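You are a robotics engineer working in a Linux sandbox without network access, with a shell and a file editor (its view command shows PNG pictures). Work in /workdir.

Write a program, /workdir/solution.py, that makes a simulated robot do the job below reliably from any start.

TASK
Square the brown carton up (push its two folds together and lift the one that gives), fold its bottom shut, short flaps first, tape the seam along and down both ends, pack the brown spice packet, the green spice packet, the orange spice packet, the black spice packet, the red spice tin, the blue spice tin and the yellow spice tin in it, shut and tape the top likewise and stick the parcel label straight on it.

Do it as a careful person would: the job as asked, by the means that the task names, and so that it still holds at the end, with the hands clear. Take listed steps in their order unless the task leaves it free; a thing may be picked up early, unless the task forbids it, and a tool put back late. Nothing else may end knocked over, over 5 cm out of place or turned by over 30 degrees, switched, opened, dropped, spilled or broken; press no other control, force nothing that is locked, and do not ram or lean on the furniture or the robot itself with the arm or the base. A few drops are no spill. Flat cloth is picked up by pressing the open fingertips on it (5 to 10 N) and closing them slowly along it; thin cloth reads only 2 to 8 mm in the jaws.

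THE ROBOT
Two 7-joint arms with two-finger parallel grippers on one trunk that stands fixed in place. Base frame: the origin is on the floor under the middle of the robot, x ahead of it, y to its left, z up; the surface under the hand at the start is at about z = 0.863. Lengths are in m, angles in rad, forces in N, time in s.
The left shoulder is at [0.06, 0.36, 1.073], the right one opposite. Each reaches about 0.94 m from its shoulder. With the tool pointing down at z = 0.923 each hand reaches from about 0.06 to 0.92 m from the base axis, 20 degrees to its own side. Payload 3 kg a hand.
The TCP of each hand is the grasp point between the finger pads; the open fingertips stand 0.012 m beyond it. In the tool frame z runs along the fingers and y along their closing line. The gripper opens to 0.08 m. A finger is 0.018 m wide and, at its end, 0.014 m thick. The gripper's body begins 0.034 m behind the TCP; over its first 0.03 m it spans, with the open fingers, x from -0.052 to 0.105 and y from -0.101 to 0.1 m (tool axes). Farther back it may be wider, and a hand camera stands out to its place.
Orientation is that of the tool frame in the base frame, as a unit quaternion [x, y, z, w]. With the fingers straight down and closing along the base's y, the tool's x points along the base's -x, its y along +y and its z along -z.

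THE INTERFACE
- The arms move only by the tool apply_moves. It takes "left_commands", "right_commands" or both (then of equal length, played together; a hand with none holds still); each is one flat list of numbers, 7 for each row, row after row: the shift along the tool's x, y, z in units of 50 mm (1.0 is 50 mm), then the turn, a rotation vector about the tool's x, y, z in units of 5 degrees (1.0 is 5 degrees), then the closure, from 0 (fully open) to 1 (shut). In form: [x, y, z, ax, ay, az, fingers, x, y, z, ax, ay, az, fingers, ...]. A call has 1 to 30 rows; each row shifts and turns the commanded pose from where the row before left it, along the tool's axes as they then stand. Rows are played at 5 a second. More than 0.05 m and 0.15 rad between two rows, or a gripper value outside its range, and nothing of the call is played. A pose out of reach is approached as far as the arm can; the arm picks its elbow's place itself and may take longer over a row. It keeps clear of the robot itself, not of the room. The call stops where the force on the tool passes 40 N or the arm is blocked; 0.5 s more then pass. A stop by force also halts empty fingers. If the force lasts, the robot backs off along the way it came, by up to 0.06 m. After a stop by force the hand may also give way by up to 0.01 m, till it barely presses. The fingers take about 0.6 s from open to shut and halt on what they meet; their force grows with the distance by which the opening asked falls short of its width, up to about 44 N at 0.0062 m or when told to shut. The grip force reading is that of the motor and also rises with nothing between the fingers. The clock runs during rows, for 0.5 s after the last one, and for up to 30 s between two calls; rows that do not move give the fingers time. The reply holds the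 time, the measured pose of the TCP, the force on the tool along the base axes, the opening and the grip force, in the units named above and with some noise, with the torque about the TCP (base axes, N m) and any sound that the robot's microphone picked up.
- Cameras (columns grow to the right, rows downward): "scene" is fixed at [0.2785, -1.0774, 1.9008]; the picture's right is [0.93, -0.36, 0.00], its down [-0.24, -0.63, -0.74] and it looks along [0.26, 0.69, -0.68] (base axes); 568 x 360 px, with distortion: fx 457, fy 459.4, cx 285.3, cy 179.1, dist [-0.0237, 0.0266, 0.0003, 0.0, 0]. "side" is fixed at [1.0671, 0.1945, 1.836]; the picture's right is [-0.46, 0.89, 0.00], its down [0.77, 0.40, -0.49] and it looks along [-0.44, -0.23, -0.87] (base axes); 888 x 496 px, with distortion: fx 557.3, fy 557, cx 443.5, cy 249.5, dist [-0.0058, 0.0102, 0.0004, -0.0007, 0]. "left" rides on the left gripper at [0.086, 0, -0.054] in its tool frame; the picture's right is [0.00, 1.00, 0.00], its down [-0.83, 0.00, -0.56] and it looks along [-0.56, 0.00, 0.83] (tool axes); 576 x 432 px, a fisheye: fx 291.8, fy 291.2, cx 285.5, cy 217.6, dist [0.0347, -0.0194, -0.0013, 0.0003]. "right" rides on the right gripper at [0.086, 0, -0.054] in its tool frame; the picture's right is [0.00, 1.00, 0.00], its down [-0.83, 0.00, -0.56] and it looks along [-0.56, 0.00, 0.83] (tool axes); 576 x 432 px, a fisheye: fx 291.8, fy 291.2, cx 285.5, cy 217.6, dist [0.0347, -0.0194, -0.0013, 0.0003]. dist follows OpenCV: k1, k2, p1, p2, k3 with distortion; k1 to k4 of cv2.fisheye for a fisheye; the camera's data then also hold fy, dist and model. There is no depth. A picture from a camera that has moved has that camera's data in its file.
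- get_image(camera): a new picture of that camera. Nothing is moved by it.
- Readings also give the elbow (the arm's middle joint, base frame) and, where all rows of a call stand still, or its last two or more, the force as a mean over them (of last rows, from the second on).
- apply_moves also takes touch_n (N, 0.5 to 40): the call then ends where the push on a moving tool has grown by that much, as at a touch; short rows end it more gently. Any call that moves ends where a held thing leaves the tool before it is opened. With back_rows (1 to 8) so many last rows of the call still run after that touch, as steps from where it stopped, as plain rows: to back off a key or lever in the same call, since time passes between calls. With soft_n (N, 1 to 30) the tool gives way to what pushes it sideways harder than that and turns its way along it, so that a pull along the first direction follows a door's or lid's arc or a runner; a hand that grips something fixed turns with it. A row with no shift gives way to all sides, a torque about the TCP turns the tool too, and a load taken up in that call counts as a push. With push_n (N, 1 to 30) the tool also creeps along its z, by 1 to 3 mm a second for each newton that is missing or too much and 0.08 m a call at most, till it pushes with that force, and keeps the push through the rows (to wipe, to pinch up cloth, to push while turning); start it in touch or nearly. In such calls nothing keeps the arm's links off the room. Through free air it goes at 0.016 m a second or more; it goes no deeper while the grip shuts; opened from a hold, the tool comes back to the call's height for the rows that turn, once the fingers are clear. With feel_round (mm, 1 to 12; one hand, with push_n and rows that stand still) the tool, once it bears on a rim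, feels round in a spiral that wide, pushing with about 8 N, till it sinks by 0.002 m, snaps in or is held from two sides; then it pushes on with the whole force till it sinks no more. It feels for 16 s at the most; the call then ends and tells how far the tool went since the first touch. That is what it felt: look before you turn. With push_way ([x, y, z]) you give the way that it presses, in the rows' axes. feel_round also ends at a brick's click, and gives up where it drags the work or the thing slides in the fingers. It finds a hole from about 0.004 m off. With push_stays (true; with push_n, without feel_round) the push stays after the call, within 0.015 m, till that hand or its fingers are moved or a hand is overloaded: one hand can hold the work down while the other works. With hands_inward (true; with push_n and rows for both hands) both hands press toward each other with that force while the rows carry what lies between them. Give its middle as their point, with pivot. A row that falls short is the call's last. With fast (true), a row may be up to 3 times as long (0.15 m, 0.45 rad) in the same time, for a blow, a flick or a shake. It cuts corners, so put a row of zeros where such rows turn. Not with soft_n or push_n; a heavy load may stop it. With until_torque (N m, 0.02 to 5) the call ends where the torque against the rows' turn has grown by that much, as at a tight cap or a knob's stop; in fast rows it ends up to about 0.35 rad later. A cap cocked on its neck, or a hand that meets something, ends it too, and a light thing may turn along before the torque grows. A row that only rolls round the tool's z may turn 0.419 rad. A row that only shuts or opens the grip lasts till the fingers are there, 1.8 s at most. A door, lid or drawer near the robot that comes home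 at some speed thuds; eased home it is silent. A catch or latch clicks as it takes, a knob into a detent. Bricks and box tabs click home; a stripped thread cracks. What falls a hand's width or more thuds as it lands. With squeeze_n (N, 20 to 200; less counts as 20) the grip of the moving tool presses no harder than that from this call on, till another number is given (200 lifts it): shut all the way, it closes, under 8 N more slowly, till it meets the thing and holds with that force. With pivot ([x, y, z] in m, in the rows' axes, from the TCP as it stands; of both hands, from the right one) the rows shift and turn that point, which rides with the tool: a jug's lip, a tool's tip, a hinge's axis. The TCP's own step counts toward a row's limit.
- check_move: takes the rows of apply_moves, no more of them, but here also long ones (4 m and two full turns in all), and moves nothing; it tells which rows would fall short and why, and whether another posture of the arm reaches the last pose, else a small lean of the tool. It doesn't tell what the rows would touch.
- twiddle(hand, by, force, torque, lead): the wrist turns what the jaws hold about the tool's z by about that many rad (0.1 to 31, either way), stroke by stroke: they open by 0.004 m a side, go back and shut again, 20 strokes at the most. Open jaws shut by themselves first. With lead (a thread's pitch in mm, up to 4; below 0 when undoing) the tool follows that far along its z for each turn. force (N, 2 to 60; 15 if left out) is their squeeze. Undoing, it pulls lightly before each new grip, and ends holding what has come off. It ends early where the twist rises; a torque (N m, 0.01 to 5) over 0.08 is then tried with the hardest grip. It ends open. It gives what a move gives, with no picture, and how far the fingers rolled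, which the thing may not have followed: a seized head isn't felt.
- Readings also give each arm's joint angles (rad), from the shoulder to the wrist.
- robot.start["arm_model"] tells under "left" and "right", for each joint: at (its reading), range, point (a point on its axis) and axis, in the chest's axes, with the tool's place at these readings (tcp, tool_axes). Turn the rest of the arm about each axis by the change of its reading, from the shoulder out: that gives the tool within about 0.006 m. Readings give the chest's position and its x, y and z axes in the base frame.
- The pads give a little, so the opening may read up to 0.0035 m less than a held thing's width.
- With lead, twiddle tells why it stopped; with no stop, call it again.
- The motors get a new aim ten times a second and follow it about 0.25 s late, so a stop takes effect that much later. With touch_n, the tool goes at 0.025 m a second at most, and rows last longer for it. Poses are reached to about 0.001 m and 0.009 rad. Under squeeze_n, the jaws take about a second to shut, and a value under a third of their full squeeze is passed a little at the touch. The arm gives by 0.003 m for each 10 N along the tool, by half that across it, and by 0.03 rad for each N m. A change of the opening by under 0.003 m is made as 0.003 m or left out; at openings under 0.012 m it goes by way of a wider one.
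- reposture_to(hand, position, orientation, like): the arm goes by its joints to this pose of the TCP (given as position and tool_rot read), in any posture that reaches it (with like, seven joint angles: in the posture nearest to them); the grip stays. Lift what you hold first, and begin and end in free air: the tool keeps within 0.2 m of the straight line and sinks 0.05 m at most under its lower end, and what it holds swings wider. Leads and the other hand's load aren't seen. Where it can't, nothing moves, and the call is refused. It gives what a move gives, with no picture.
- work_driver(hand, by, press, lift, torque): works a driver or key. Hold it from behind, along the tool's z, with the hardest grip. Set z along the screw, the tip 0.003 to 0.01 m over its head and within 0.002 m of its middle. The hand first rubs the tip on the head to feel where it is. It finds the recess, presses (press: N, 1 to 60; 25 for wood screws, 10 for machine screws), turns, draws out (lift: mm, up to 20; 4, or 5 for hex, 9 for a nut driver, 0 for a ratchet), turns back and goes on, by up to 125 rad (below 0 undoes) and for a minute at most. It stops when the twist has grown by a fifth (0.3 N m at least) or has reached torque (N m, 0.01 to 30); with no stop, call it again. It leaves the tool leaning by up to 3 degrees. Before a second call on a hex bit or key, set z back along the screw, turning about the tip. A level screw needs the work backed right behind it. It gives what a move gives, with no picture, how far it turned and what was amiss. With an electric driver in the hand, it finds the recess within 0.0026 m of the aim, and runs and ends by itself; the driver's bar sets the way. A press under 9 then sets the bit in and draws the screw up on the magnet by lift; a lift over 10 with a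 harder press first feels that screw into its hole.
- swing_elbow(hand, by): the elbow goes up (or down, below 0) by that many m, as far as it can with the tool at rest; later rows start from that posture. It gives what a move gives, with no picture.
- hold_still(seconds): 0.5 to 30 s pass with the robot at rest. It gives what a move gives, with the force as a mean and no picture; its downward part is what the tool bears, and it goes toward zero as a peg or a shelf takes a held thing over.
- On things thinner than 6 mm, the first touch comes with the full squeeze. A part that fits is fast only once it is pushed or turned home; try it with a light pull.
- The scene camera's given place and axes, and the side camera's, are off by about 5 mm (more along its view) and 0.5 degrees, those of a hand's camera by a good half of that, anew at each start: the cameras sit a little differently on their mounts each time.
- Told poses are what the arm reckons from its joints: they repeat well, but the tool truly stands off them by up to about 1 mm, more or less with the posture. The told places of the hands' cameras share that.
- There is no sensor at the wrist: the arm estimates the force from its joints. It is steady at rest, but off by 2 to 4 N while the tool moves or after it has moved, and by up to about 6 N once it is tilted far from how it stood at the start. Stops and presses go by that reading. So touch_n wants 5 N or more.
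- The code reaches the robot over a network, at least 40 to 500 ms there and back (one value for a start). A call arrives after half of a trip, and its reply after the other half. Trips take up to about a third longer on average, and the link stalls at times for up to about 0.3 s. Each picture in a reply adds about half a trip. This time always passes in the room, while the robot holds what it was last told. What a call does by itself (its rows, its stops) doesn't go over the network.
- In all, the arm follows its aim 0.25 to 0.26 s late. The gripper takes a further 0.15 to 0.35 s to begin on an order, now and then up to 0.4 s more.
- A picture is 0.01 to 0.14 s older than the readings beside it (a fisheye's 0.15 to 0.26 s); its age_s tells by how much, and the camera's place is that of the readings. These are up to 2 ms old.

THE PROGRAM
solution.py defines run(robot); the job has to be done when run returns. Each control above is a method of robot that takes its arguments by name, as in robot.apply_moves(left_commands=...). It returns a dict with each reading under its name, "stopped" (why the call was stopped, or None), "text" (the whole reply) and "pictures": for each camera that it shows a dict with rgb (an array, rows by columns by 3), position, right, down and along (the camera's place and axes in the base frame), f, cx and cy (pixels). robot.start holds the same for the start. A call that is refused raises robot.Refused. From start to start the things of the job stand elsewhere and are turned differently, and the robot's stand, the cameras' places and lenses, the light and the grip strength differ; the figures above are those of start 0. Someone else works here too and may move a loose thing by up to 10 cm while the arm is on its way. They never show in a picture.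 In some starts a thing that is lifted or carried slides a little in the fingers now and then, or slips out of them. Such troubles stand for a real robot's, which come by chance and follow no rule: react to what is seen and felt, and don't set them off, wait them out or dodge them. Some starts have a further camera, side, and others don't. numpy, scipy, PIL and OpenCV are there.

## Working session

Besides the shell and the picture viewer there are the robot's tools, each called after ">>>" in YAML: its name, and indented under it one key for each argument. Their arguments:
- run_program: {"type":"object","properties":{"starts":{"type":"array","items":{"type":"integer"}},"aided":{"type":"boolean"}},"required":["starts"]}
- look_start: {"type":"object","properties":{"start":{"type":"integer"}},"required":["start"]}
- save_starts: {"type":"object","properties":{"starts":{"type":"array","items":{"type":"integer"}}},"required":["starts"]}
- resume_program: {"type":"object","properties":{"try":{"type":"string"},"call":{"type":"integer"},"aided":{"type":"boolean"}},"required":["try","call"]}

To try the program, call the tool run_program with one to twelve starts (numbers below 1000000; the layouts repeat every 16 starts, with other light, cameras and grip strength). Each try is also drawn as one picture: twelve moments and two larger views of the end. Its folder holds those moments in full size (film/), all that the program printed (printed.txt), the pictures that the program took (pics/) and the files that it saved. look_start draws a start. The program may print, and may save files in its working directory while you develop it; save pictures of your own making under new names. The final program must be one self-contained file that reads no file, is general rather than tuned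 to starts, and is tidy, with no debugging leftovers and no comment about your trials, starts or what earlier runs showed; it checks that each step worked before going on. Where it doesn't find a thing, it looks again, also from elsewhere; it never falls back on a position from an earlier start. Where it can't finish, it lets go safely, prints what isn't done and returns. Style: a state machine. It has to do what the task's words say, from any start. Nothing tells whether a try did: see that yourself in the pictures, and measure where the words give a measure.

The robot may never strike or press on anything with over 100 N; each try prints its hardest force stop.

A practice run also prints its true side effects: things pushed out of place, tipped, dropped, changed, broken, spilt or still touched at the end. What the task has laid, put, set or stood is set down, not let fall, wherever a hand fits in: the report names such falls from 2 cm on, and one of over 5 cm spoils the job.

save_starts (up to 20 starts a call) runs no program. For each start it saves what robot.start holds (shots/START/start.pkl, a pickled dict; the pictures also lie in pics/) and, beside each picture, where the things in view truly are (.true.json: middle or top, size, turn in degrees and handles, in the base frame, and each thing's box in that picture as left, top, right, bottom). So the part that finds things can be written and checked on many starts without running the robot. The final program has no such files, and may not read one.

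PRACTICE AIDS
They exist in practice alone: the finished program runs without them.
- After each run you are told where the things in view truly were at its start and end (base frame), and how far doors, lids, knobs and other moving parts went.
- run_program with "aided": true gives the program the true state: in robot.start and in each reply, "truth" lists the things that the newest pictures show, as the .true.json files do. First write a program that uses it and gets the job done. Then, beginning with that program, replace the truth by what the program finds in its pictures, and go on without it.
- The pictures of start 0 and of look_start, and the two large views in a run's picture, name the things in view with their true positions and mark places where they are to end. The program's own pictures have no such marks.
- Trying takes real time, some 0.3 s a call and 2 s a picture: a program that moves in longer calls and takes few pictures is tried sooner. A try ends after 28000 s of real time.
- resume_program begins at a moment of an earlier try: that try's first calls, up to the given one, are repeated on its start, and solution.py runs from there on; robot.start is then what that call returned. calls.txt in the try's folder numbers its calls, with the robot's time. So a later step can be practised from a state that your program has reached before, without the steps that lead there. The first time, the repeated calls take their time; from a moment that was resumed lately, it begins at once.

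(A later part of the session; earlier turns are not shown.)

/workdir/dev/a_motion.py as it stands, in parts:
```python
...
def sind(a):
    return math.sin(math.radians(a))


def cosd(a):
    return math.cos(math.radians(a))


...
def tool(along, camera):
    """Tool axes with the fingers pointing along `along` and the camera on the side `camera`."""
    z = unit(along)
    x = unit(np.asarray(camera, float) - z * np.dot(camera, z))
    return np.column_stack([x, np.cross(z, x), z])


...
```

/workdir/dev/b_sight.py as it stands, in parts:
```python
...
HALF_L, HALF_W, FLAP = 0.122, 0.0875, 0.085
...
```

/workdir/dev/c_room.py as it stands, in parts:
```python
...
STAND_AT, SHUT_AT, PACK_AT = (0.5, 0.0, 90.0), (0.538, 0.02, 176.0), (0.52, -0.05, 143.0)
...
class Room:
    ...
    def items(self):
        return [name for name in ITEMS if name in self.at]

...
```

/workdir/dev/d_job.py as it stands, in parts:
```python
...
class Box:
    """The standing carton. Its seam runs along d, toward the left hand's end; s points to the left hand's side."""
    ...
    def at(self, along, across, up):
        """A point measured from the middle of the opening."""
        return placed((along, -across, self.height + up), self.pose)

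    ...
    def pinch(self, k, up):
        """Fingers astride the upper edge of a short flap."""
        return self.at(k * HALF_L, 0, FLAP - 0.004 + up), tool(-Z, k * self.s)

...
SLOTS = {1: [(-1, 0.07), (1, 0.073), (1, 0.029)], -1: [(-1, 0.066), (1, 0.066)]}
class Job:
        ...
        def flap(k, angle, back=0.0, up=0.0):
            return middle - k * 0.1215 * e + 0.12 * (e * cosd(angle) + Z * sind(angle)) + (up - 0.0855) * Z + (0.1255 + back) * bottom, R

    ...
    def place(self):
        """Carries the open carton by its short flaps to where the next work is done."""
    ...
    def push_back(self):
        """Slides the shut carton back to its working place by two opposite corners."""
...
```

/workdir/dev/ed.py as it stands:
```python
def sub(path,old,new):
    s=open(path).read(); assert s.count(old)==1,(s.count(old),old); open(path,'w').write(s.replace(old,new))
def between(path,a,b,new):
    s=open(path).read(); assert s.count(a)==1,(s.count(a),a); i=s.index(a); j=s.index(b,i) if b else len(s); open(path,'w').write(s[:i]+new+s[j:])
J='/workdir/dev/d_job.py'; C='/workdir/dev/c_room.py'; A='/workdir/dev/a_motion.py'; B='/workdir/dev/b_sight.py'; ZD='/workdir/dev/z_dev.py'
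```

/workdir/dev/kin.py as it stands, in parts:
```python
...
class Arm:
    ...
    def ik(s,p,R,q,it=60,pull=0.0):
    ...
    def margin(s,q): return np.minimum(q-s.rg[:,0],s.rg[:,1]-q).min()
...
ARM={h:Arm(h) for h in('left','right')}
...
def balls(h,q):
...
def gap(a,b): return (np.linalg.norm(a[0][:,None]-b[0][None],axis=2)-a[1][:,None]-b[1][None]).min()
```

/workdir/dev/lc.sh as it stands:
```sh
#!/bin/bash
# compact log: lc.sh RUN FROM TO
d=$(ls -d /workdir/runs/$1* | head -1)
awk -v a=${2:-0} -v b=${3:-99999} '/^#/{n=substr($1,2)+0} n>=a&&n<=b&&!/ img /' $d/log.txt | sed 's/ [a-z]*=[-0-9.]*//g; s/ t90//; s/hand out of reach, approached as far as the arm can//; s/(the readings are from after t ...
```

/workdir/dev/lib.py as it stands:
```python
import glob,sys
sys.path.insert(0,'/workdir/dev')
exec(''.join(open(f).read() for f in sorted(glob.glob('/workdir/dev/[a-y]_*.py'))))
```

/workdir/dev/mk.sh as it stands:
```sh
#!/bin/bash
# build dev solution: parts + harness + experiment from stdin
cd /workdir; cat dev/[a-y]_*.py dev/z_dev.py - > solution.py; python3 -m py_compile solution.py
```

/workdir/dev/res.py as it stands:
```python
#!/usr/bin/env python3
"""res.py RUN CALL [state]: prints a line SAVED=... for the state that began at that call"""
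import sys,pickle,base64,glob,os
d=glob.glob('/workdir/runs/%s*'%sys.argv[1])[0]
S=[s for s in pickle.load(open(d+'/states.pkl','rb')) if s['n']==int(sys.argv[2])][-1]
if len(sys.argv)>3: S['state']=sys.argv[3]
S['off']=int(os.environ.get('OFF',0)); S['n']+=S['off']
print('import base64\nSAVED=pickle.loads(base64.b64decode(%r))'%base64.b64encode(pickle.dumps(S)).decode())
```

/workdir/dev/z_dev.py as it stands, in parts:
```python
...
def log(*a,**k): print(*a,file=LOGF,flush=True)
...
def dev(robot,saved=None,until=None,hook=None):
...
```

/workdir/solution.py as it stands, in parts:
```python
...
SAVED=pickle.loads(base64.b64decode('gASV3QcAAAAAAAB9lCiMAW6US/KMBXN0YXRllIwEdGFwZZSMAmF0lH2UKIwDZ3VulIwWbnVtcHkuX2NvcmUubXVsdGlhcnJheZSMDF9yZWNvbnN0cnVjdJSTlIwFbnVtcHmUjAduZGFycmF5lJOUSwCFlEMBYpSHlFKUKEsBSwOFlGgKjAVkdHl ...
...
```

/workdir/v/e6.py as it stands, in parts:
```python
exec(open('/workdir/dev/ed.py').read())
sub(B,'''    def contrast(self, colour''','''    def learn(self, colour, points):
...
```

```bash
cd /workdir
cat dev/kin.py | head -60; python3 - <<'E'
import json,glob
for d in ['082_start24','072_start16','072_start17','072_start19','072_start21','072_start22','072_start27']:
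    R=[json.loads(l) for l in open('runs/%s/readings.txt'%d)]
    P=[r for r in R if r['tag']=='place' and r['right_position'][0]>0.64 and abs(r['right_position'][2]-1.082)<0.004]
    for r in P[:1]: print(d,r['n'],r['left_position'],r['left_elbow'],r['right_elbow'],r['left_joint angles'],r['right_joint angles'])
E
grep -h "meet the other arm" runs/07[1-9]*/log.txt runs/08*/log.txt | grep -v '^!!' | sed 's/ [a-z]*=[-0-9.]*//g; s/F([^)]*)//g; s/C([^)]*)//; s/out of reach.*short by//' | cut -c1-130 | head -12
```

```text
import pickle,numpy as np,math
from scipy.spatial.transform import Rotation as Ro
_s=pickle.load(open('/workdir/shots/12/start.pkl','rb'))
CH=np.array(_s['chest position'])
def rot(a,t):
    x,y,z=a; c,s=math.cos(t),math.sin(t); C=1-c
    return np.array([[c+x*x*C,x*y*C-z*s,x*z*C+y*s],[y*x*C+z*s,c+y*y*C,y*z*C-x*s],[z*x*C-y*s,z*y*C+x*s,c+z*z*C]])
class Arm:
    def __init__(s,h):
        m=_s['arm_model'][h]; s.at=np.array(m['at']); s.ax=np.array(m['axis']); s.ax/=np.linalg.norm(s.ax,axis=1)[:,None]
        s.pt=np.array(m['point'])+CH; s.tcp=np.array(m['tcp'])+CH; s.R=Ro.from_matrix(np.array(m['tool_axes']).T).as_matrix(); s.rg=np.array(m['range']); s.h=h
    def fk(s,q):
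        R=np.eye(3); t=np.zeros(3); P=[];A=[]
        for i in range(7):
            P.append(R@s.pt[i]+t); A.append(R@s.ax[i])
            Q=rot(s.ax[i],q[i]-s.at[i]); t=t+R@(s.pt[i]-Q@s.pt[i]); R=R@Q
        return R@s.tcp+t,R@s.R,np.array(P),np.array(A)
    def ik(s,p,R,q,it=60,pull=0.0):
        q=np.array(q,float); mid=s.rg.mean(1); half=(s.rg[:,1]-s.rg[:,0])/2
        for k in range(it):
            c,C,P,A=s.fk(q); e=np.r_[p-c,0.3*Ro.from_matrix(R@C.T).as_rotvec()]
            if np.linalg.norm(e)<2e-4 and (pull==0 or k>10): return q,True
            J=np.r_[np.cross(A,c-P).T,0.3*A.T]; Ji=J.T@np.linalg.inv(J@J.T+1e-4*np.eye(6))
            d=Ji@e
            if pull and k<10:
                u=(q-mid)/half; d+=(np.eye(7)-Ji@J)@(-pull*u**7)
            m=np.abs(d).max(); q=np.clip(q+d*min(1,0.4/max(m,1e-9)),s.rg[:,0],s.rg[:,1])
        return q,np.linalg.norm(e)<1e-3
    def margin(s,q): return np.minimum(q-s.rg[:,0],s.rg[:,1]-q).min()
    def sols(s,p,R,n=40,seed=0):
        g=np.random.default_rng(seed); o=[]
        for _ in range(n):
            q,ok=s.ik(p,R,g.uniform(s.rg[:,0],s.rg[:,1]),pull=0.3)
            if ok: o.append(q)
        return sorted(o,key=lambda q:-s.margin(q))
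    def show(s,q):
        c,C,P,A=s.fk(q); return 'q=%s m=%.2f elb=%s wr=%s'%(np.round(q,2).tolist(),s.margin(q),np.round(P[3],2).tolist(),np.round(P[4],2).tolist())
ARM={h:Arm(h) for h in('left','right')}
def follow(h,poses,q,pull=0.2):
    a=ARM[h]; o=[]
    for p,R in poses:
        q,ok=a.ik(np.array(p,float),R,q,pull=pull); o.append((q,ok))
    return o
def balls(h,q):
    "spheres (centre, radius) covering the arm"
    c,C,P,A=ARM[h].fk(q); o=[]
    def seg(p,q,r,n): o.extend((p+(q-p)*t,r) for t in np.linspace(0,1,n))
    seg(P[1]-[0,0,0.25],P[1],0.07,3); seg(P[1],P[2],0.065,5); seg(P[2],P[3],0.065,2)
    f=P[4]-A[4]*np.dot(P[4]-P[3],A[4]); seg(P[3],f,0.062,2); seg(f,P[4],0.058,7)
    w=c-0.207*C[:,2]; seg(P[4],w,0.058,2); seg(w-0.04*C[:,2],c-0.12*C[:,2],0.047,4)
    seg(c+C@[0,-0.075,-0.068],c+C@[0,0.075,-0.068],0.033,5); o.append((c+C@[0.09,0,-0.066],0.026)); o.append((c+C@[-0.04,0,-0.063],0.024)); o.append((c+C@[0,0,-0.01],0.02))
    return np.array([x[0] for x in o]),np.array([x[1] for x in o])
def gap(a,b): return (np.linalg.norm(a[0][:,None]-b[0][None],axis=2)-a[1][:,None]-b[1][None]).min()
082_start24 350 [0.3866, 0.011, 1.0815] [0.0469, 0.3291, 1.398] [0.2429, -0.2401, 1.315] [0.372, -0.234, 0.424, 2.281, 0.106, 1.08, -0.89] [0.621, 0.48, -0.11, 1.374, 0.051, 1.288, -1.016]
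072_start16 158 [0.4209, 0.027, 1.0822] [0.069, 0.3309, 1.3982] [0.2672, -0.247, 1.299] [0.464, -0.183, 0.269, 2.239, 0.054, 1.079, -0.918] [0.454, 0.553, 0.134, 1.258, -0.07, 1.342, -0.927]
072_start17 360 [0.4163, 0.0284, 1.0737] [0.0448, 0.3069, 1.3951] [0.259, -0.2518, 1.3081] [0.01, -0.241, 0.703, 2.265, 0.175, 1.066, -1.026] [0.447, 0.511, 0.145, 1.325, -0.072, 1.311, -0.904]
072_start19 278 [0.4207, 0.025, 1.0828] [0.07, 0.3311, 1.3981] [0.2689, -0.2631, 1.305] [0.475, -0.178, 0.262, 2.234, 0.052, 1.08, -0.925] [0.328, 0.534, 0.302, 1.311, -0.161, 1.318, -0.871]
072_start21 195 [0.4106, 0.0206, 1.0829] [0.074, 0.3412, 1.3989] [0.2601, -0.2589, 1.3099] [0.705, -0.185, 0.061, 2.246, 0.01, 1.086, -0.85] [0.386, 0.506, 0.227, 1.34, -0.115, 1.307, -0.911]
072_start22 375 [0.4196, 0.0252, 1.0815] [0.078, 0.3411, 1.3989] [0.269, -0.2638, 1.304] [0.712, -0.176, 0.035, 2.243, 0.007, 1.073, -0.88] [0.318, 0.538, 0.321, 1.306, -0.166, 1.323, -0.876]
072_start27 149 [0.4195, 0.0239, 1.082] [0.073, 0.3331, 1.398] [0.2659, -0.2592, 1.3063] [0.552, -0.175, 0.192, 2.234, 0.037, 1.082, -0.899] [0.368, 0.527, 0.251, 1.314, -0.127, 1.319, -0.911]
#158  t373 L(0.4209,0.0270,1.0822)  o0.0697 R(0.6690,0.0132,1.0810)  o0.0711  y177 t90  left hand  0.005 m and 0.0 rad)
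#360  t944 L(0.4163,0.0284,1.0737)  o0.0795 R(0.6604,0.0115,1.0821)  o0.0801  y175 t90  left hand  0.008 m and 0.0 rad)
#195  t489 L(0.4106,0.0206,1.0829)  o0.0698 R(0.6578,0.0105,1.0820)  o0.0710  y178 t90  left hand  0.005 m and 0.0 rad)
#184  t500 L(0.4015,0.0081,1.0827)  o0.0711 R(0.6627,-0.0059,1.0825)  o0.0711  y177 t90  left hand  0.017 m and 0.0 rad)
#185  t501 L(0.4018,0.0084,1.0829)  o0.0711 R(0.6626,-0.0062,1.0811)  o0.0711  y177 t90  left hand  0.016 m and 0.0 rad)
#183  t451 L(0.4818,-0.0969,1.1186)  o0.0801  y143 t90  left hand  0.005 m and 0.017 rad)
#218  t537 L(0.4964,-0.1017,1.1212)  o0.0780  y141 t90  left hand  0.01 m and 0.035 rad)
#277  t660 L(0.4967,-0.1024,1.1200)  o0.0801  y141 t90  left hand  0.009 m and 0.017 rad)
#310  t724 L(0.4958,-0.1031,1.1210)  o0.0801  y141 t90  left hand  0.011 m and 0.035 rad)
#330  t761 L(0.4970,-0.1034,1.1211)  o0.0801  y141 t90  left hand  0.009 m and 0.017 rad)
#351  t800 L(0.4959,-0.1018,1.1224)  o0.0801  y141 t90  left hand  0.009 m and 0.017 rad)
#371  t838 L(0.4952,-0.1013,1.1212)  o0.0796  y141 t90  left hand  0.01 m and 0.035 rad)
```

```bash
cd /workdir; python3 - <<'E'
exec(open('/workdir/dev/lib.py').read())
import kin
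qL=np.array([0.372,-0.234,0.424,2.281,0.106,1.08,-0.89]); qR=np.array([0.621,0.48,-0.11,1.374,0.051,1.288,-1.016])
print('at the limit',kin.gap(kin.balls('left',qL),kin.balls('right',qR)))
for pose,h in (((0.539,0.004,177),0.103),((0.538,0.02,176),0.187),((0.52,-0.05,143),0.103),((0.5,0,90),0.187)):
  b=Box(pose,h); o=[]
  for off,lean in ((0,0),(0.02,0),(0,10),(0.015,8),(0.02,10)):
    q={}
    for hand,k,q0 in (('left',1,qL),('right',-1,qR)):
        p=b.at(k*HALF_L,k*off,FLAP+0.031); R=tool(-Z*cosd(lean)-k*b.s*sind(lean),k*b.s)
        q[hand],ok=kin.ARM[hand].ik(p,R,q0); assert ok or print('no',hand) is None
    o.append('%.3f/%.2f'%(kin.gap(kin.balls('left',q['left']),kin.balls('right',q['right'])),min(kin.ARM[h].margin(q[h]) for h in q)))
  print(pose,o)
E
```

```text
at the limit 0.0342253103725853
(0.539, 0.004, 177) ['0.018/0.82', '0.036/0.78', '0.031/0.74', '0.040/0.72', '0.048/0.70']
(0.538, 0.02, 176) ['0.023/0.95', '0.036/0.92', '0.031/0.87', '0.040/0.86', '0.047/0.83']
(0.52, -0.05, 143) ['0.028/0.81', '0.036/0.80', '0.031/0.80', '0.040/0.80', '0.048/0.80']
(0.5, 0, 90) ['0.028/0.99', '0.036/0.94', '0.031/0.87', '0.040/0.85', '0.048/0.81']
```

```bash
cd /workdir; cat > v/e7.py <<'E'
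exec(open('/workdir/dev/ed.py').read())
sub(J,'''        """Fingers astride the upper edge of a short flap."""
        return self.at(k * HALF_L, 0, FLAP - 0.004 + up), tool(-Z, k * self.s)''','''        """Fingers astride the upper edge of a short flap. Each hand keeps to its own side, so that the arms don't meet."""
        return self.at(k * HALF_L, k * 0.02, FLAP - 0.004 + up), tool(-Z * cosd(10) - k * self.s * sind(10), k * self.s)''')
E
python3 v/e7.py
cat > v/h_push.py <<'E'
def hook(j,r):
    j.gun_home=j.room.at['gun']; j.lifted=set(); j.attempt=0; j.slots={k:list(v) for k,v in SLOTS.items()}
    tape=j.tape; goals=[(0.53,0.1,135),(0.55,0.06,215)]
    def knock():
        if not goals: j.tape=tape; return tape()
        home=SHUT_AT
        globals()['SHUT_AT']=np.array(goals.pop(0),float)
        try: j.push_back()
        except Trouble as e: log('!! away',e)
        finally: globals()['SHUT_AT']=home
        j.box=Box(home,j.box.height)
        j.push_back()
        return 'tape'
    j.tape=knock
def run(robot): dev(robot,SAVED,until='pack',hook=hook)
E
(dev/res.py 072_start30 97; cat v/h_push.py) | dev/mk.sh; grep -c "left the tool" runs/072_start30/log.txt
```

```text
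0
```

>>> resume_program:
  try: "072_start30"
  call: 97
  aided: true

```text
start 30: the program ran to its end; ended at 551 s after 120 calls; force stops 0; side effects: none; picture: runs/083_start30/film.png
truly, at the start (base frame, m): brown carton middle [0.636, -0.056, 0.865], turned -80.0 degrees; spice packet middle [0.773, 0.138, 0.882], turned 167.0 degrees; brown carton inside top [0.593, -0.064, 0.951], turned -80.0 degrees; spice packet middle [0.828, 0.215, 0.882], turned 14.0 degrees; spice packet middle [0.415, 0.107, 0.882], turned 137.0 degrees; spice packet middle [0.704, 0.316, 0.882], turned -113.0 degrees; spice tin middle [0.676, 0.222, 0.882], turned -61.0 degrees; spice tin middle [0.581, 0.179, 0.882], turned -94.0 degrees; spice tin middle [0.561, 0.303, 0.882], turned -105.0 degrees; parcel label middle [0.676, -0.613, 0.938], turned -89.0 degrees; brown carton back bottom flap middle [0.574, -0.24, 0.875], turned to 0.0 degrees (shut 90.0, open 0.0); brown carton front bottom flap middle [0.544, -0.072, 0.865], turned to 0.0 degrees (shut 90.0, open 0.0); brown carton left bottom flap middle [0.542, -0.037, 0.872], turned to 0.0 degrees (shut 90.0, open 0.0); brown carton back wall middle [0.666, -0.223, 0.875], turned to 178.0 degrees (shut 90.0, open 0.0); brown carton left wall middle [0.63, -0.022, 0.872], turned to 2.0 degrees (shut 90.0, open 0.0); brown carton left top flap middle [0.719, -0.006, 0.872], turned to 0.0 degrees (shut 90.0, open 0.0)
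truly, at the end (base frame, m): brown carton middle [0.471, -0.117, 0.915], turned 145.0 degrees; spice packet middle [0.773, 0.138, 0.882], turned 167.0 degrees; brown carton inside top [0.52, -0.045, 0.871], turned 145.0 degrees; spice packet middle [0.828, 0.215, 0.882], turned 14.0 degrees; spice packet middle [0.365, 0.164, 0.882], turned -135.0 degrees; spice packet middle [0.704, 0.316, 0.882], turned -113.0 degrees; spice tin middle [0.676, 0.222, 0.882], turned -61.0 degrees; spice tin middle [0.535, 0.255, 0.882], turned -103.0 degrees; spice tin middle [0.561, 0.303, 0.882], turned -105.0 degrees; parcel label middle [0.676, -0.613, 0.938], turned -89.0 degrees; brown carton front top flap middle [0.471, -0.117, 1.009], turned to 0.0 degrees (shut 90.0, open 0.0); brown carton left top flap middle [0.623, -0.116, 1.005], turned to 0.3 degrees (shut 90.0, open 0.0); brown carton back top flap middle [0.574, 0.022, 1.009], turned to 0.8 degrees (shut 90.0, open 0.0); brown carton right top flap middle [0.422, 0.022, 1.005], turned to -0.1 degrees (shut 90.0, open 0.0); brown carton left wall middle [0.623, -0.116, 0.915], turned to 91.8 degrees (shut 90.0, open 0.0); brown carton back wall middle [0.574, 0.023, 0.915], turned to 88.2 degrees (shut 90.0, open 0.0)
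truly, parts that move: brown carton back bottom flap turns from 90 (shut) to 0 (open) degrees: 0 at the start, -0.7 to 90.3 on the way, 90.2 at the end; brown carton front bottom flap turns from 90 (shut) to 0 (open) degrees: 0 at the start, 0 to 90.3 on the way, 90.2 at the end; brown carton left bottom flap turns from 90 (shut) to 0 (open) degrees: 0 at the start, -0.9 to 112.7 on the way, 90 at the end; brown carton back wall turns from 90 (shut) to 0 (open) degrees: 178 at the start, 48.3 to 178 on the way, 88.2 at the end; brown carton left wall turns from 90 (shut) to 0 (open) degrees: 2 at the start, 2 to 131.7 on the way, 91.8 at the end; brown carton left top flap turns from 90 (shut) to 0 (open) degrees: 0 at the start, 0 to 0.4 on the way, 0.3 at the end; brown carton back top flap turns from 90 (shut) to 0 (open) degrees: 0 at the start, -1.9 to 1 on the way, 0.8 at the end; brown carton front top flap turns from 90 (shut) to 0 (open) degrees: 0 at the start, 0 to 4.1 on the way, 0 at the end
```

```bash
cd /workdir; grep -E '^(==|!!|--)' runs/083_start30/log.txt | cut -c1-110; grep -E "out of reach" runs/083_start30/log.txt | wc -l; C=1 dev/lc.sh 083 102 110; n=$(grep '^== place' runs/083_start30/log.txt | tail -1 | sed 's/.*@//'); grep -v img runs/083_start30/log.txt | tail -12 | cut -c1-250 | sed 's/\([0-9]\.[0-9]\{3\}\)[0-9]\([,)]\)/\1\2/g'
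```

```text
-- carton (0.529,0.021,177.957,-0.835) key 50 err(2,2,-0.0)
-- carton (0.527,0.098,131.996,1.555) key 50 err(-3,3,-0.0)
-- carton (0.527,0.098,132.054,1.566) key 50 err(-3,3,0.1)
-- carton (0.538,0.020,179.493,-2.099) key 50 err(2,1,0.5)
-- carton (0.538,0.020,179.507,-2.164) key 50 err(3,1,0.5)
-- carton (0.552,0.059,216.743,-1.905) key 50 err(4,3,-0.3)
-- carton (0.552,0.059,216.833,-1.833) key 50 err(4,3,-0.2)
-- carton (0.539,0.019,173.417,2.318) key 50 err(-4,1,0.4)
== tape (bottom, try 0) @143
-- carton (0.540,0.017,174.181,1.018) key 90 err(-3,-1,0.2)
-- tape 17 18 17 17 34 28 29 29 29 29 30 31 32 30 29 37
== flip (bottom, try 0) @195
-- carton (0.539,0.002,174.286,-1.563) key 0 err(2,-0,0.3)
== place (top, try 0) @208
-- carton (0.523,-0.047,144.972,-2.334) key 0 err(2,-1,-0.0)
== pack (top, try 0) @217
== end @217
1
#102 reposture_to t259 L(0.530,0.209,1.312) F(-0.3,-0.9,2.8) o0.0799 J(0.07,-0.23,0.07,1.75,0.40,1.56,-1.42) C(0.524,-0.068,0.999) y-2 
#103 reposture_to t261 R(0.530,-0.209,1.312) F(1.7,0.4,-0.6) o0.0799 J(0.48,-0.24,-0.28,1.76,0.31,1.54,-1.36) C(0.524,-0.068,0.999) y-2 
-- carton (0.529,0.021,177.957,-0.835) key 50 err(2,2,-0.0)
#104 t264 L(0.640,0.092,1.161) F(-1.6,0.0,1.3) o0.0799 R(0.417,-0.050,1.161) F(-0.6,0.6,-0.6) o0.0799 C(0.524,-0.068,0.999) y-2 
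#105 t266 L(0.641,0.093,1.161) F(-2.0,-0.1,2.4) o0.0799 R(0.417,-0.050,1.161) F(-0.2,-0.4,-0.5) o0.0799 C(0.524,-0.068,0.999) y-2 
#106 t271 L(0.641,0.092,1.044) F(-1.8,-0.6,3.6) o0.0799 R(0.416,-0.050,1.044) F(1.1,-0.1,1.9) o0.0799 C(0.524,-0.068,0.999) y-2 
#107 t280 L(0.660,0.076,1.113) F(-2.5,0.0,2.1) o0.0799 R(0.398,0.124,1.113) F(0.3,0.0,-0.5) o0.0799 C(0.465,0.036,0.999) y-48 
#108 t281 L(0.660,0.075,1.162) F(-0.6,0.7,0.6) o0.0799 R(0.398,0.124,1.161) F(0.3,0.1,-0.8) o0.0799 C(0.465,0.036,0.999) y-48 
#109 t285 L(0.530,0.210,1.312) F(-0.9,-0.5,1.9) o0.0799 R(0.530,-0.209,1.311) F(1.5,0.8,0.4) o0.0799 C(0.465,0.036,0.999) y-48 
-- carton (0.539,0.002,174.286,-1.563) key 0 err(2,-0,0.3)
== place (top, try 0) @208
#209  t535 L(0.420,0.032,1.082) F(0.6,1.7,1.3) o0.0694 R(0.658,-0.030,1.081) F(-0.5,0.5,-0.7) o0.0699 C(0.528,-0.084,0.915) y174 t90 btf=0.8 ftf=0.0 ltf=0.0 lw=91.8 rtf=-0.0 rw=91.8  
#210  t536 L(0.419,0.034,1.082) F(0.3,1.0,1.8) o0.0694 R(0.658,-0.029,1.081) F(0.4,0.1,-0.6) o0.0699 C(0.528,-0.084,0.915) y174 t90 btf=0.8 ftf=0.0 ltf=0.0 lw=91.8 rtf=-0.0 rw=91.8  
#211  t539 L(0.419,0.035,1.032) F(-0.6,-1.0,1.8) o0.0694 R(0.658,-0.029,1.032) F(0.5,1.1,-0.3) o0.0699 C(0.528,-0.084,0.915) y174 t90 btf=0.8 ftf=0.0 ltf=0.0 lw=91.8 rtf=-0.0 rw=91.8  
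#212  t541 L(0.419,0.035,1.032) F(-1.3,-0.1,2.2) o0.0035 R(0.658,-0.029,1.032) F(1.5,0.1,0.1) o0.0035 C(0.532,-0.080,0.915) y177 t90 btf=0.8 ftf=0.0 ltf=0.4 lw=91.8 rtf=-0.1 rw=91.8  
#213  t545 L(0.434,0.039,1.032) F(0.0,0.0,5.5) o0.0035 R(0.605,-0.139,1.032) F(-0.1,-0.7,1.9) o0.0035 C(0.471,-0.117,0.915) y145 t90 btf=0.8 ftf=0.0 ltf=0.3 lw=91.8 rtf=0.0 rw=91.8  
#214  t548 L(0.435,0.040,1.082) F(-1.2,0.3,-0.6) o0.0799 R(0.605,-0.139,1.081) F(0.8,1.0,-1.1) o0.0799 C(0.471,-0.117,0.915) y145 t90 btf=0.8 ftf=0.0 ltf=0.3 lw=91.8 rtf=-0.1 rw=91.8  
#215  t550 L(0.529,0.211,1.312) F(0.4,0.1,-1.1) o0.0799 R(0.528,-0.209,1.311) F(0.8,0.7,-0.3) o0.0799 C(0.471,-0.117,0.915) y145 t90 btf=0.8 bw=88.2 ftf=0.0 ltf=0.3 lw=91.8 rtf=-0.1  
-- carton (0.523,-0.047,144.972,-2.334) key 0 err(2,-1,-0.0)
== pack (top, try 0) @217
== end @217
```

```bash
cd /workdir && wc -l dev/*.py && cat dev/a_motion.py
```

```text
   199 dev/a_motion.py
   253 dev/b_sight.py
    43 dev/base0.py
   233 dev/c_room.py
    38 dev/cam.py
   836 dev/d_job.py
    21 dev/data.py
     5 dev/ed.py
    53 dev/kin.py
    22 dev/lay.py
     3 dev/lib.py
    63 dev/mock.py
     2 dev/mockhook.py
    15 dev/mont.py
    34 dev/ov.py
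     8 dev/res.py
    12 dev/sum.py
   104 dev/z_dev.py
  1944 total
import collections
import contextlib
import functools
import itertools
import math
import numpy as np
import cv2
from scipy.optimize import least_squares, minimize
from scipy.spatial.transform import Rotation

X, Y, Z = np.eye(3)
HANDS = ("left", "right")
SIDE = {"left": 1, "right": -1}
TABLE = 0.863


def sind(a):
    return math.sin(math.radians(a))


def cosd(a):
    return math.cos(math.radians(a))


def unit(v):
    v = np.asarray(v, float)
    return v / np.linalg.norm(v)


def turn(axis, deg):
    return Rotation.from_rotvec(unit(axis) * math.radians(deg)).as_matrix()


def tool(along, camera):
    """Tool axes with the fingers pointing along `along` and the camera on the side `camera`."""
    z = unit(along)
    x = unit(np.asarray(camera, float) - z * np.dot(camera, z))
    return np.column_stack([x, np.cross(z, x), z])


def down(yaw=0.0, pitch=0.0):
    return turn(Z, yaw) @ turn(Y, -pitch) @ tool(-Z, -X)


SHOULDER = {"left": np.array([0.06, 0.36, 1.073]), "right": np.array([0.06, -0.36, 1.073])}


def wrap(deg, middle=0.0, period=360.0):
    return (deg - middle + period / 2) % period - period / 2 + middle


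def heading(v):
    return math.degrees(math.atan2(v[1], v[0]))


def easy_yaw(hand, p):
    """The yaw at which the last joint stands in the middle of its range."""
    return heading(p - SHOULDER[hand]) + (-45 if hand == "left" else 45)


def split(hand, p, R):
    """A pose as seven numbers that can be blended without passing the wrist's limit: place, tilt and yaw."""
    axis = np.cross(-Z, R[:, 2])
    tilt = axis / max(np.linalg.norm(axis), 1e-9) * math.acos(np.clip(-R[2, 2], -1, 1))
    camera = Rotation.from_rotvec(-tilt).apply(R[:, 0])
    return np.array([*p, *tilt, wrap(heading(-camera), easy_yaw(hand, p))])


def join(v):
    return np.array(v[:3]), Rotation.from_rotvec(v[3:6]).as_matrix() @ down(v[6])


def duration(a, b, speed, spin):
    """Seconds from one pose to another. Near the table the hand sinks slowly enough to stop in time."""
    sinking = (a[0][2] - b[0][2]) / 0.08 if b[0][2] < TABLE + 0.25 else 0
    return max(np.linalg.norm(b[0] - a[0]) / speed, Rotation.from_matrix(a[1].T @ b[1]).magnitude() / spin, sinking)


class Trouble(Exception):
    """A step did not go as planned."""


class Slipped(Trouble):
    """The jaws have lost what they held."""


class Arms:
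    """Plays paths on one or both hands and keeps track of what they were last told.

    A path is a list of steps (position, axes, opening); what is None or left out stays as it is."""

    def __init__(self, robot):
        self.robot, self.last = robot, robot.start
        self.told_opening = {h: min(self.opening(h), 0.08) for h in HANDS}
        self.aim = {h: self.pose(h) for h in HANDS}
        self.heard, self.loaded = "", ()

    def pose(self, hand):
        return np.array(self.last[hand + "_position"], float), Rotation.from_quat(self.last[hand + "_tool_rot"]).as_matrix()

    def force(self, hand):
        return np.array(self.last[hand + "_ft_force"], float)

    def opening(self, hand):
        return self.last[hand + "_opening"]

    def filled(self, hand, path):
        steps = [(*self.aim[hand], self.told_opening[hand])]
        for step in path:
            steps.append(tuple(old if new is None else new for old, new in itertools.zip_longest(steps[-1], step)))
        return [(np.asarray(p, float), R, opening) for p, R, opening in steps]

    def move(self, speed=0.15, spin=0.65, **options):
        """Plays the paths given as left= and right=. Tells whether a touch that was asked for ended them."""
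        paths = {h: self.filled(h, options.pop(h)) for h in HANDS if h in options}
        rows = {h: [] for h in paths}
        for legs in zip(*(zip(path, path[1:]) for path in paths.values())):
            n = max(1, math.ceil(5 * max(duration(a, b, speed, spin) for a, b in legs) - 1e-6))
            for h, ((p, R, _), (q, Q, opening)) in zip(paths, legs):
                step = Rotation.from_matrix(R.T @ Q).as_rotvec() / n
                for _ in range(n):
                    rows[h].append([*(R.T @ (q - p) / n / 0.05), *np.degrees(step) / 5, np.clip(1 - opening / 0.08, 0, 1)])
                    R = R @ Rotation.from_rotvec(step).as_matrix()
        for i in range(0, len(rows[next(iter(rows))]), 30):
            self.last = self.robot.apply_moves(**{h + "_commands": np.ravel(rows[h][i:i + 30]).tolist() for h in rows}, **options)
            self.heard += " ".join(line for line in self.last["text"].splitlines() if "heard" in line)
            if self.last["stopped"]:
                break
        stopped = self.last["stopped"]
        short = "push_n" not in options and any(np.linalg.norm(self.pose(h)[0] - path[-1][0]) > 0.02 for h, path in paths.items())
        for h, path in paths.items():
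            self.aim[h] = self.pose(h) if stopped or short or "push_n" in options else path[-1][:2]
            self.told_opening[h] = path[-1][2]
        if stopped and "as much as was asked" in stopped:
            return True
        if stopped and "left the tool" in stopped:
            self.loaded = tuple(h for h in self.loaded if f"({h} hand)" not in stopped)
            raise Slipped("the held thing has slipped out")
        if stopped or short:
            raise Trouble(stopped or "a pose was out of reach")
        return False

    def wait(self, seconds):
        self.last = self.robot.hold_still(seconds=seconds)

    def sweep(self, poses, keys, speed=0.15, spin=0.65, **options):
        """Moves through `keys`; `poses` turns the numbers of a key, or any blend of two, into a step for each hand."""
        keys = np.array(keys, float).reshape(len(keys), -1)
        steps = [poses(*keys[0])]
        for a, b in zip(keys, keys[1:]):
            fine = [poses(*key) for key in np.linspace(a, b, 9)]
            seconds = 8 * max(duration(u[h], v[h], speed, spin) for u, v in zip(fine, fine[1:]) for h in u)
            steps += [poses(*key) for key in np.linspace(a, b, max(1, math.ceil(seconds * 5.05)) + 1)[1:]]
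        return self.move(speed, spin, **{h: [step[h] for step in steps] for h in steps[0]}, **options)

    def travel(self, speed=0.22, spin=0.72, **paths):
        """Like move, for free air: turns each hand the way round that its wrist allows, and lets it settle."""
        keys = np.hstack([[[*split(h, p, R), opening] for p, R, opening in self.filled(h, [*path, (), ()])] for h, path in paths.items()])
        self.sweep(lambda *v: {h: (*join(v[8 * i:8 * i + 7]), v[8 * i + 7]) for i, h in enumerate(paths)}, keys, speed, spin)

    def press(self, hand, way, newtons, rows=8):
        """Pushes along `way` and keeps that push until the hand is next moved."""
        self.move(**{hand: [()] * rows}, push_n=newtons, push_way=(self.aim[hand][1].T @ unit(way)).tolist(), push_stays=True)

    def raise_elbow(self, hand):
        """An elbow that has sagged inward would be in the other arm's way."""
        p, R = self.pose(hand)
        inward = SIDE[hand] * unit(np.cross(p - 0.21 * R[:, 2] - SHOULDER[hand], Z))
        if (self.last[hand + "_elbow"] - SHOULDER[hand]) @ inward > 0.05:
            self.last = self.robot.swing_elbow(hand=hand, by=0.15)

    def unwind(self, hand):
        """High over the table: sets the elbow back on top where the joints of the upper arm have wound up."""
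        (p, R), joints = self.aim[hand], self.last[hand + "_joint angles"]
        if abs(joints[2]) > 0.4 and p[2] > TABLE + 0.27:
            like = [math.radians(heading(p - 0.21 * R[:, 2] - SHOULDER[hand])), -0.3, 0, 2, 0, 1.3, joints[6]]
            with contextlib.suppress(self.robot.Refused):
                self.last = self.robot.reposture_to(hand=hand, position=p.tolist(), orientation=Rotation.from_matrix(R).as_quat().tolist(), like=like)
                self.aim[hand] = self.pose(hand)

    def trim(self, *hands):
        """In free air: takes out whatever lies between where the hands were told to be and where they are."""
        goals = {h: [self.aim[h]] * 2 for h in hands}
        self.aim.update({h: self.pose(h) for h in hands})
        self.move(**goals)

    def shut(self, *hands, newtons=200):
        self.move(**{h: [(None, None, 0.0)] * 5 for h in hands}, squeeze_n=newtons)

    def check_grip(self, hand, least):
        if self.opening(hand) < least:
            self.loaded = ()
            raise Slipped("there is nothing in the fingers")

    def lower(self):
        """Lowers the load until it stands on something."""
        depth = min(self.aim[h][0][2] for h in self.loaded) - TABLE - 0.02
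        self.move(**{h: [(self.aim[h][0] - depth * Z,)] for h in self.loaded}, touch_n=6)
        self.loaded = ()
```

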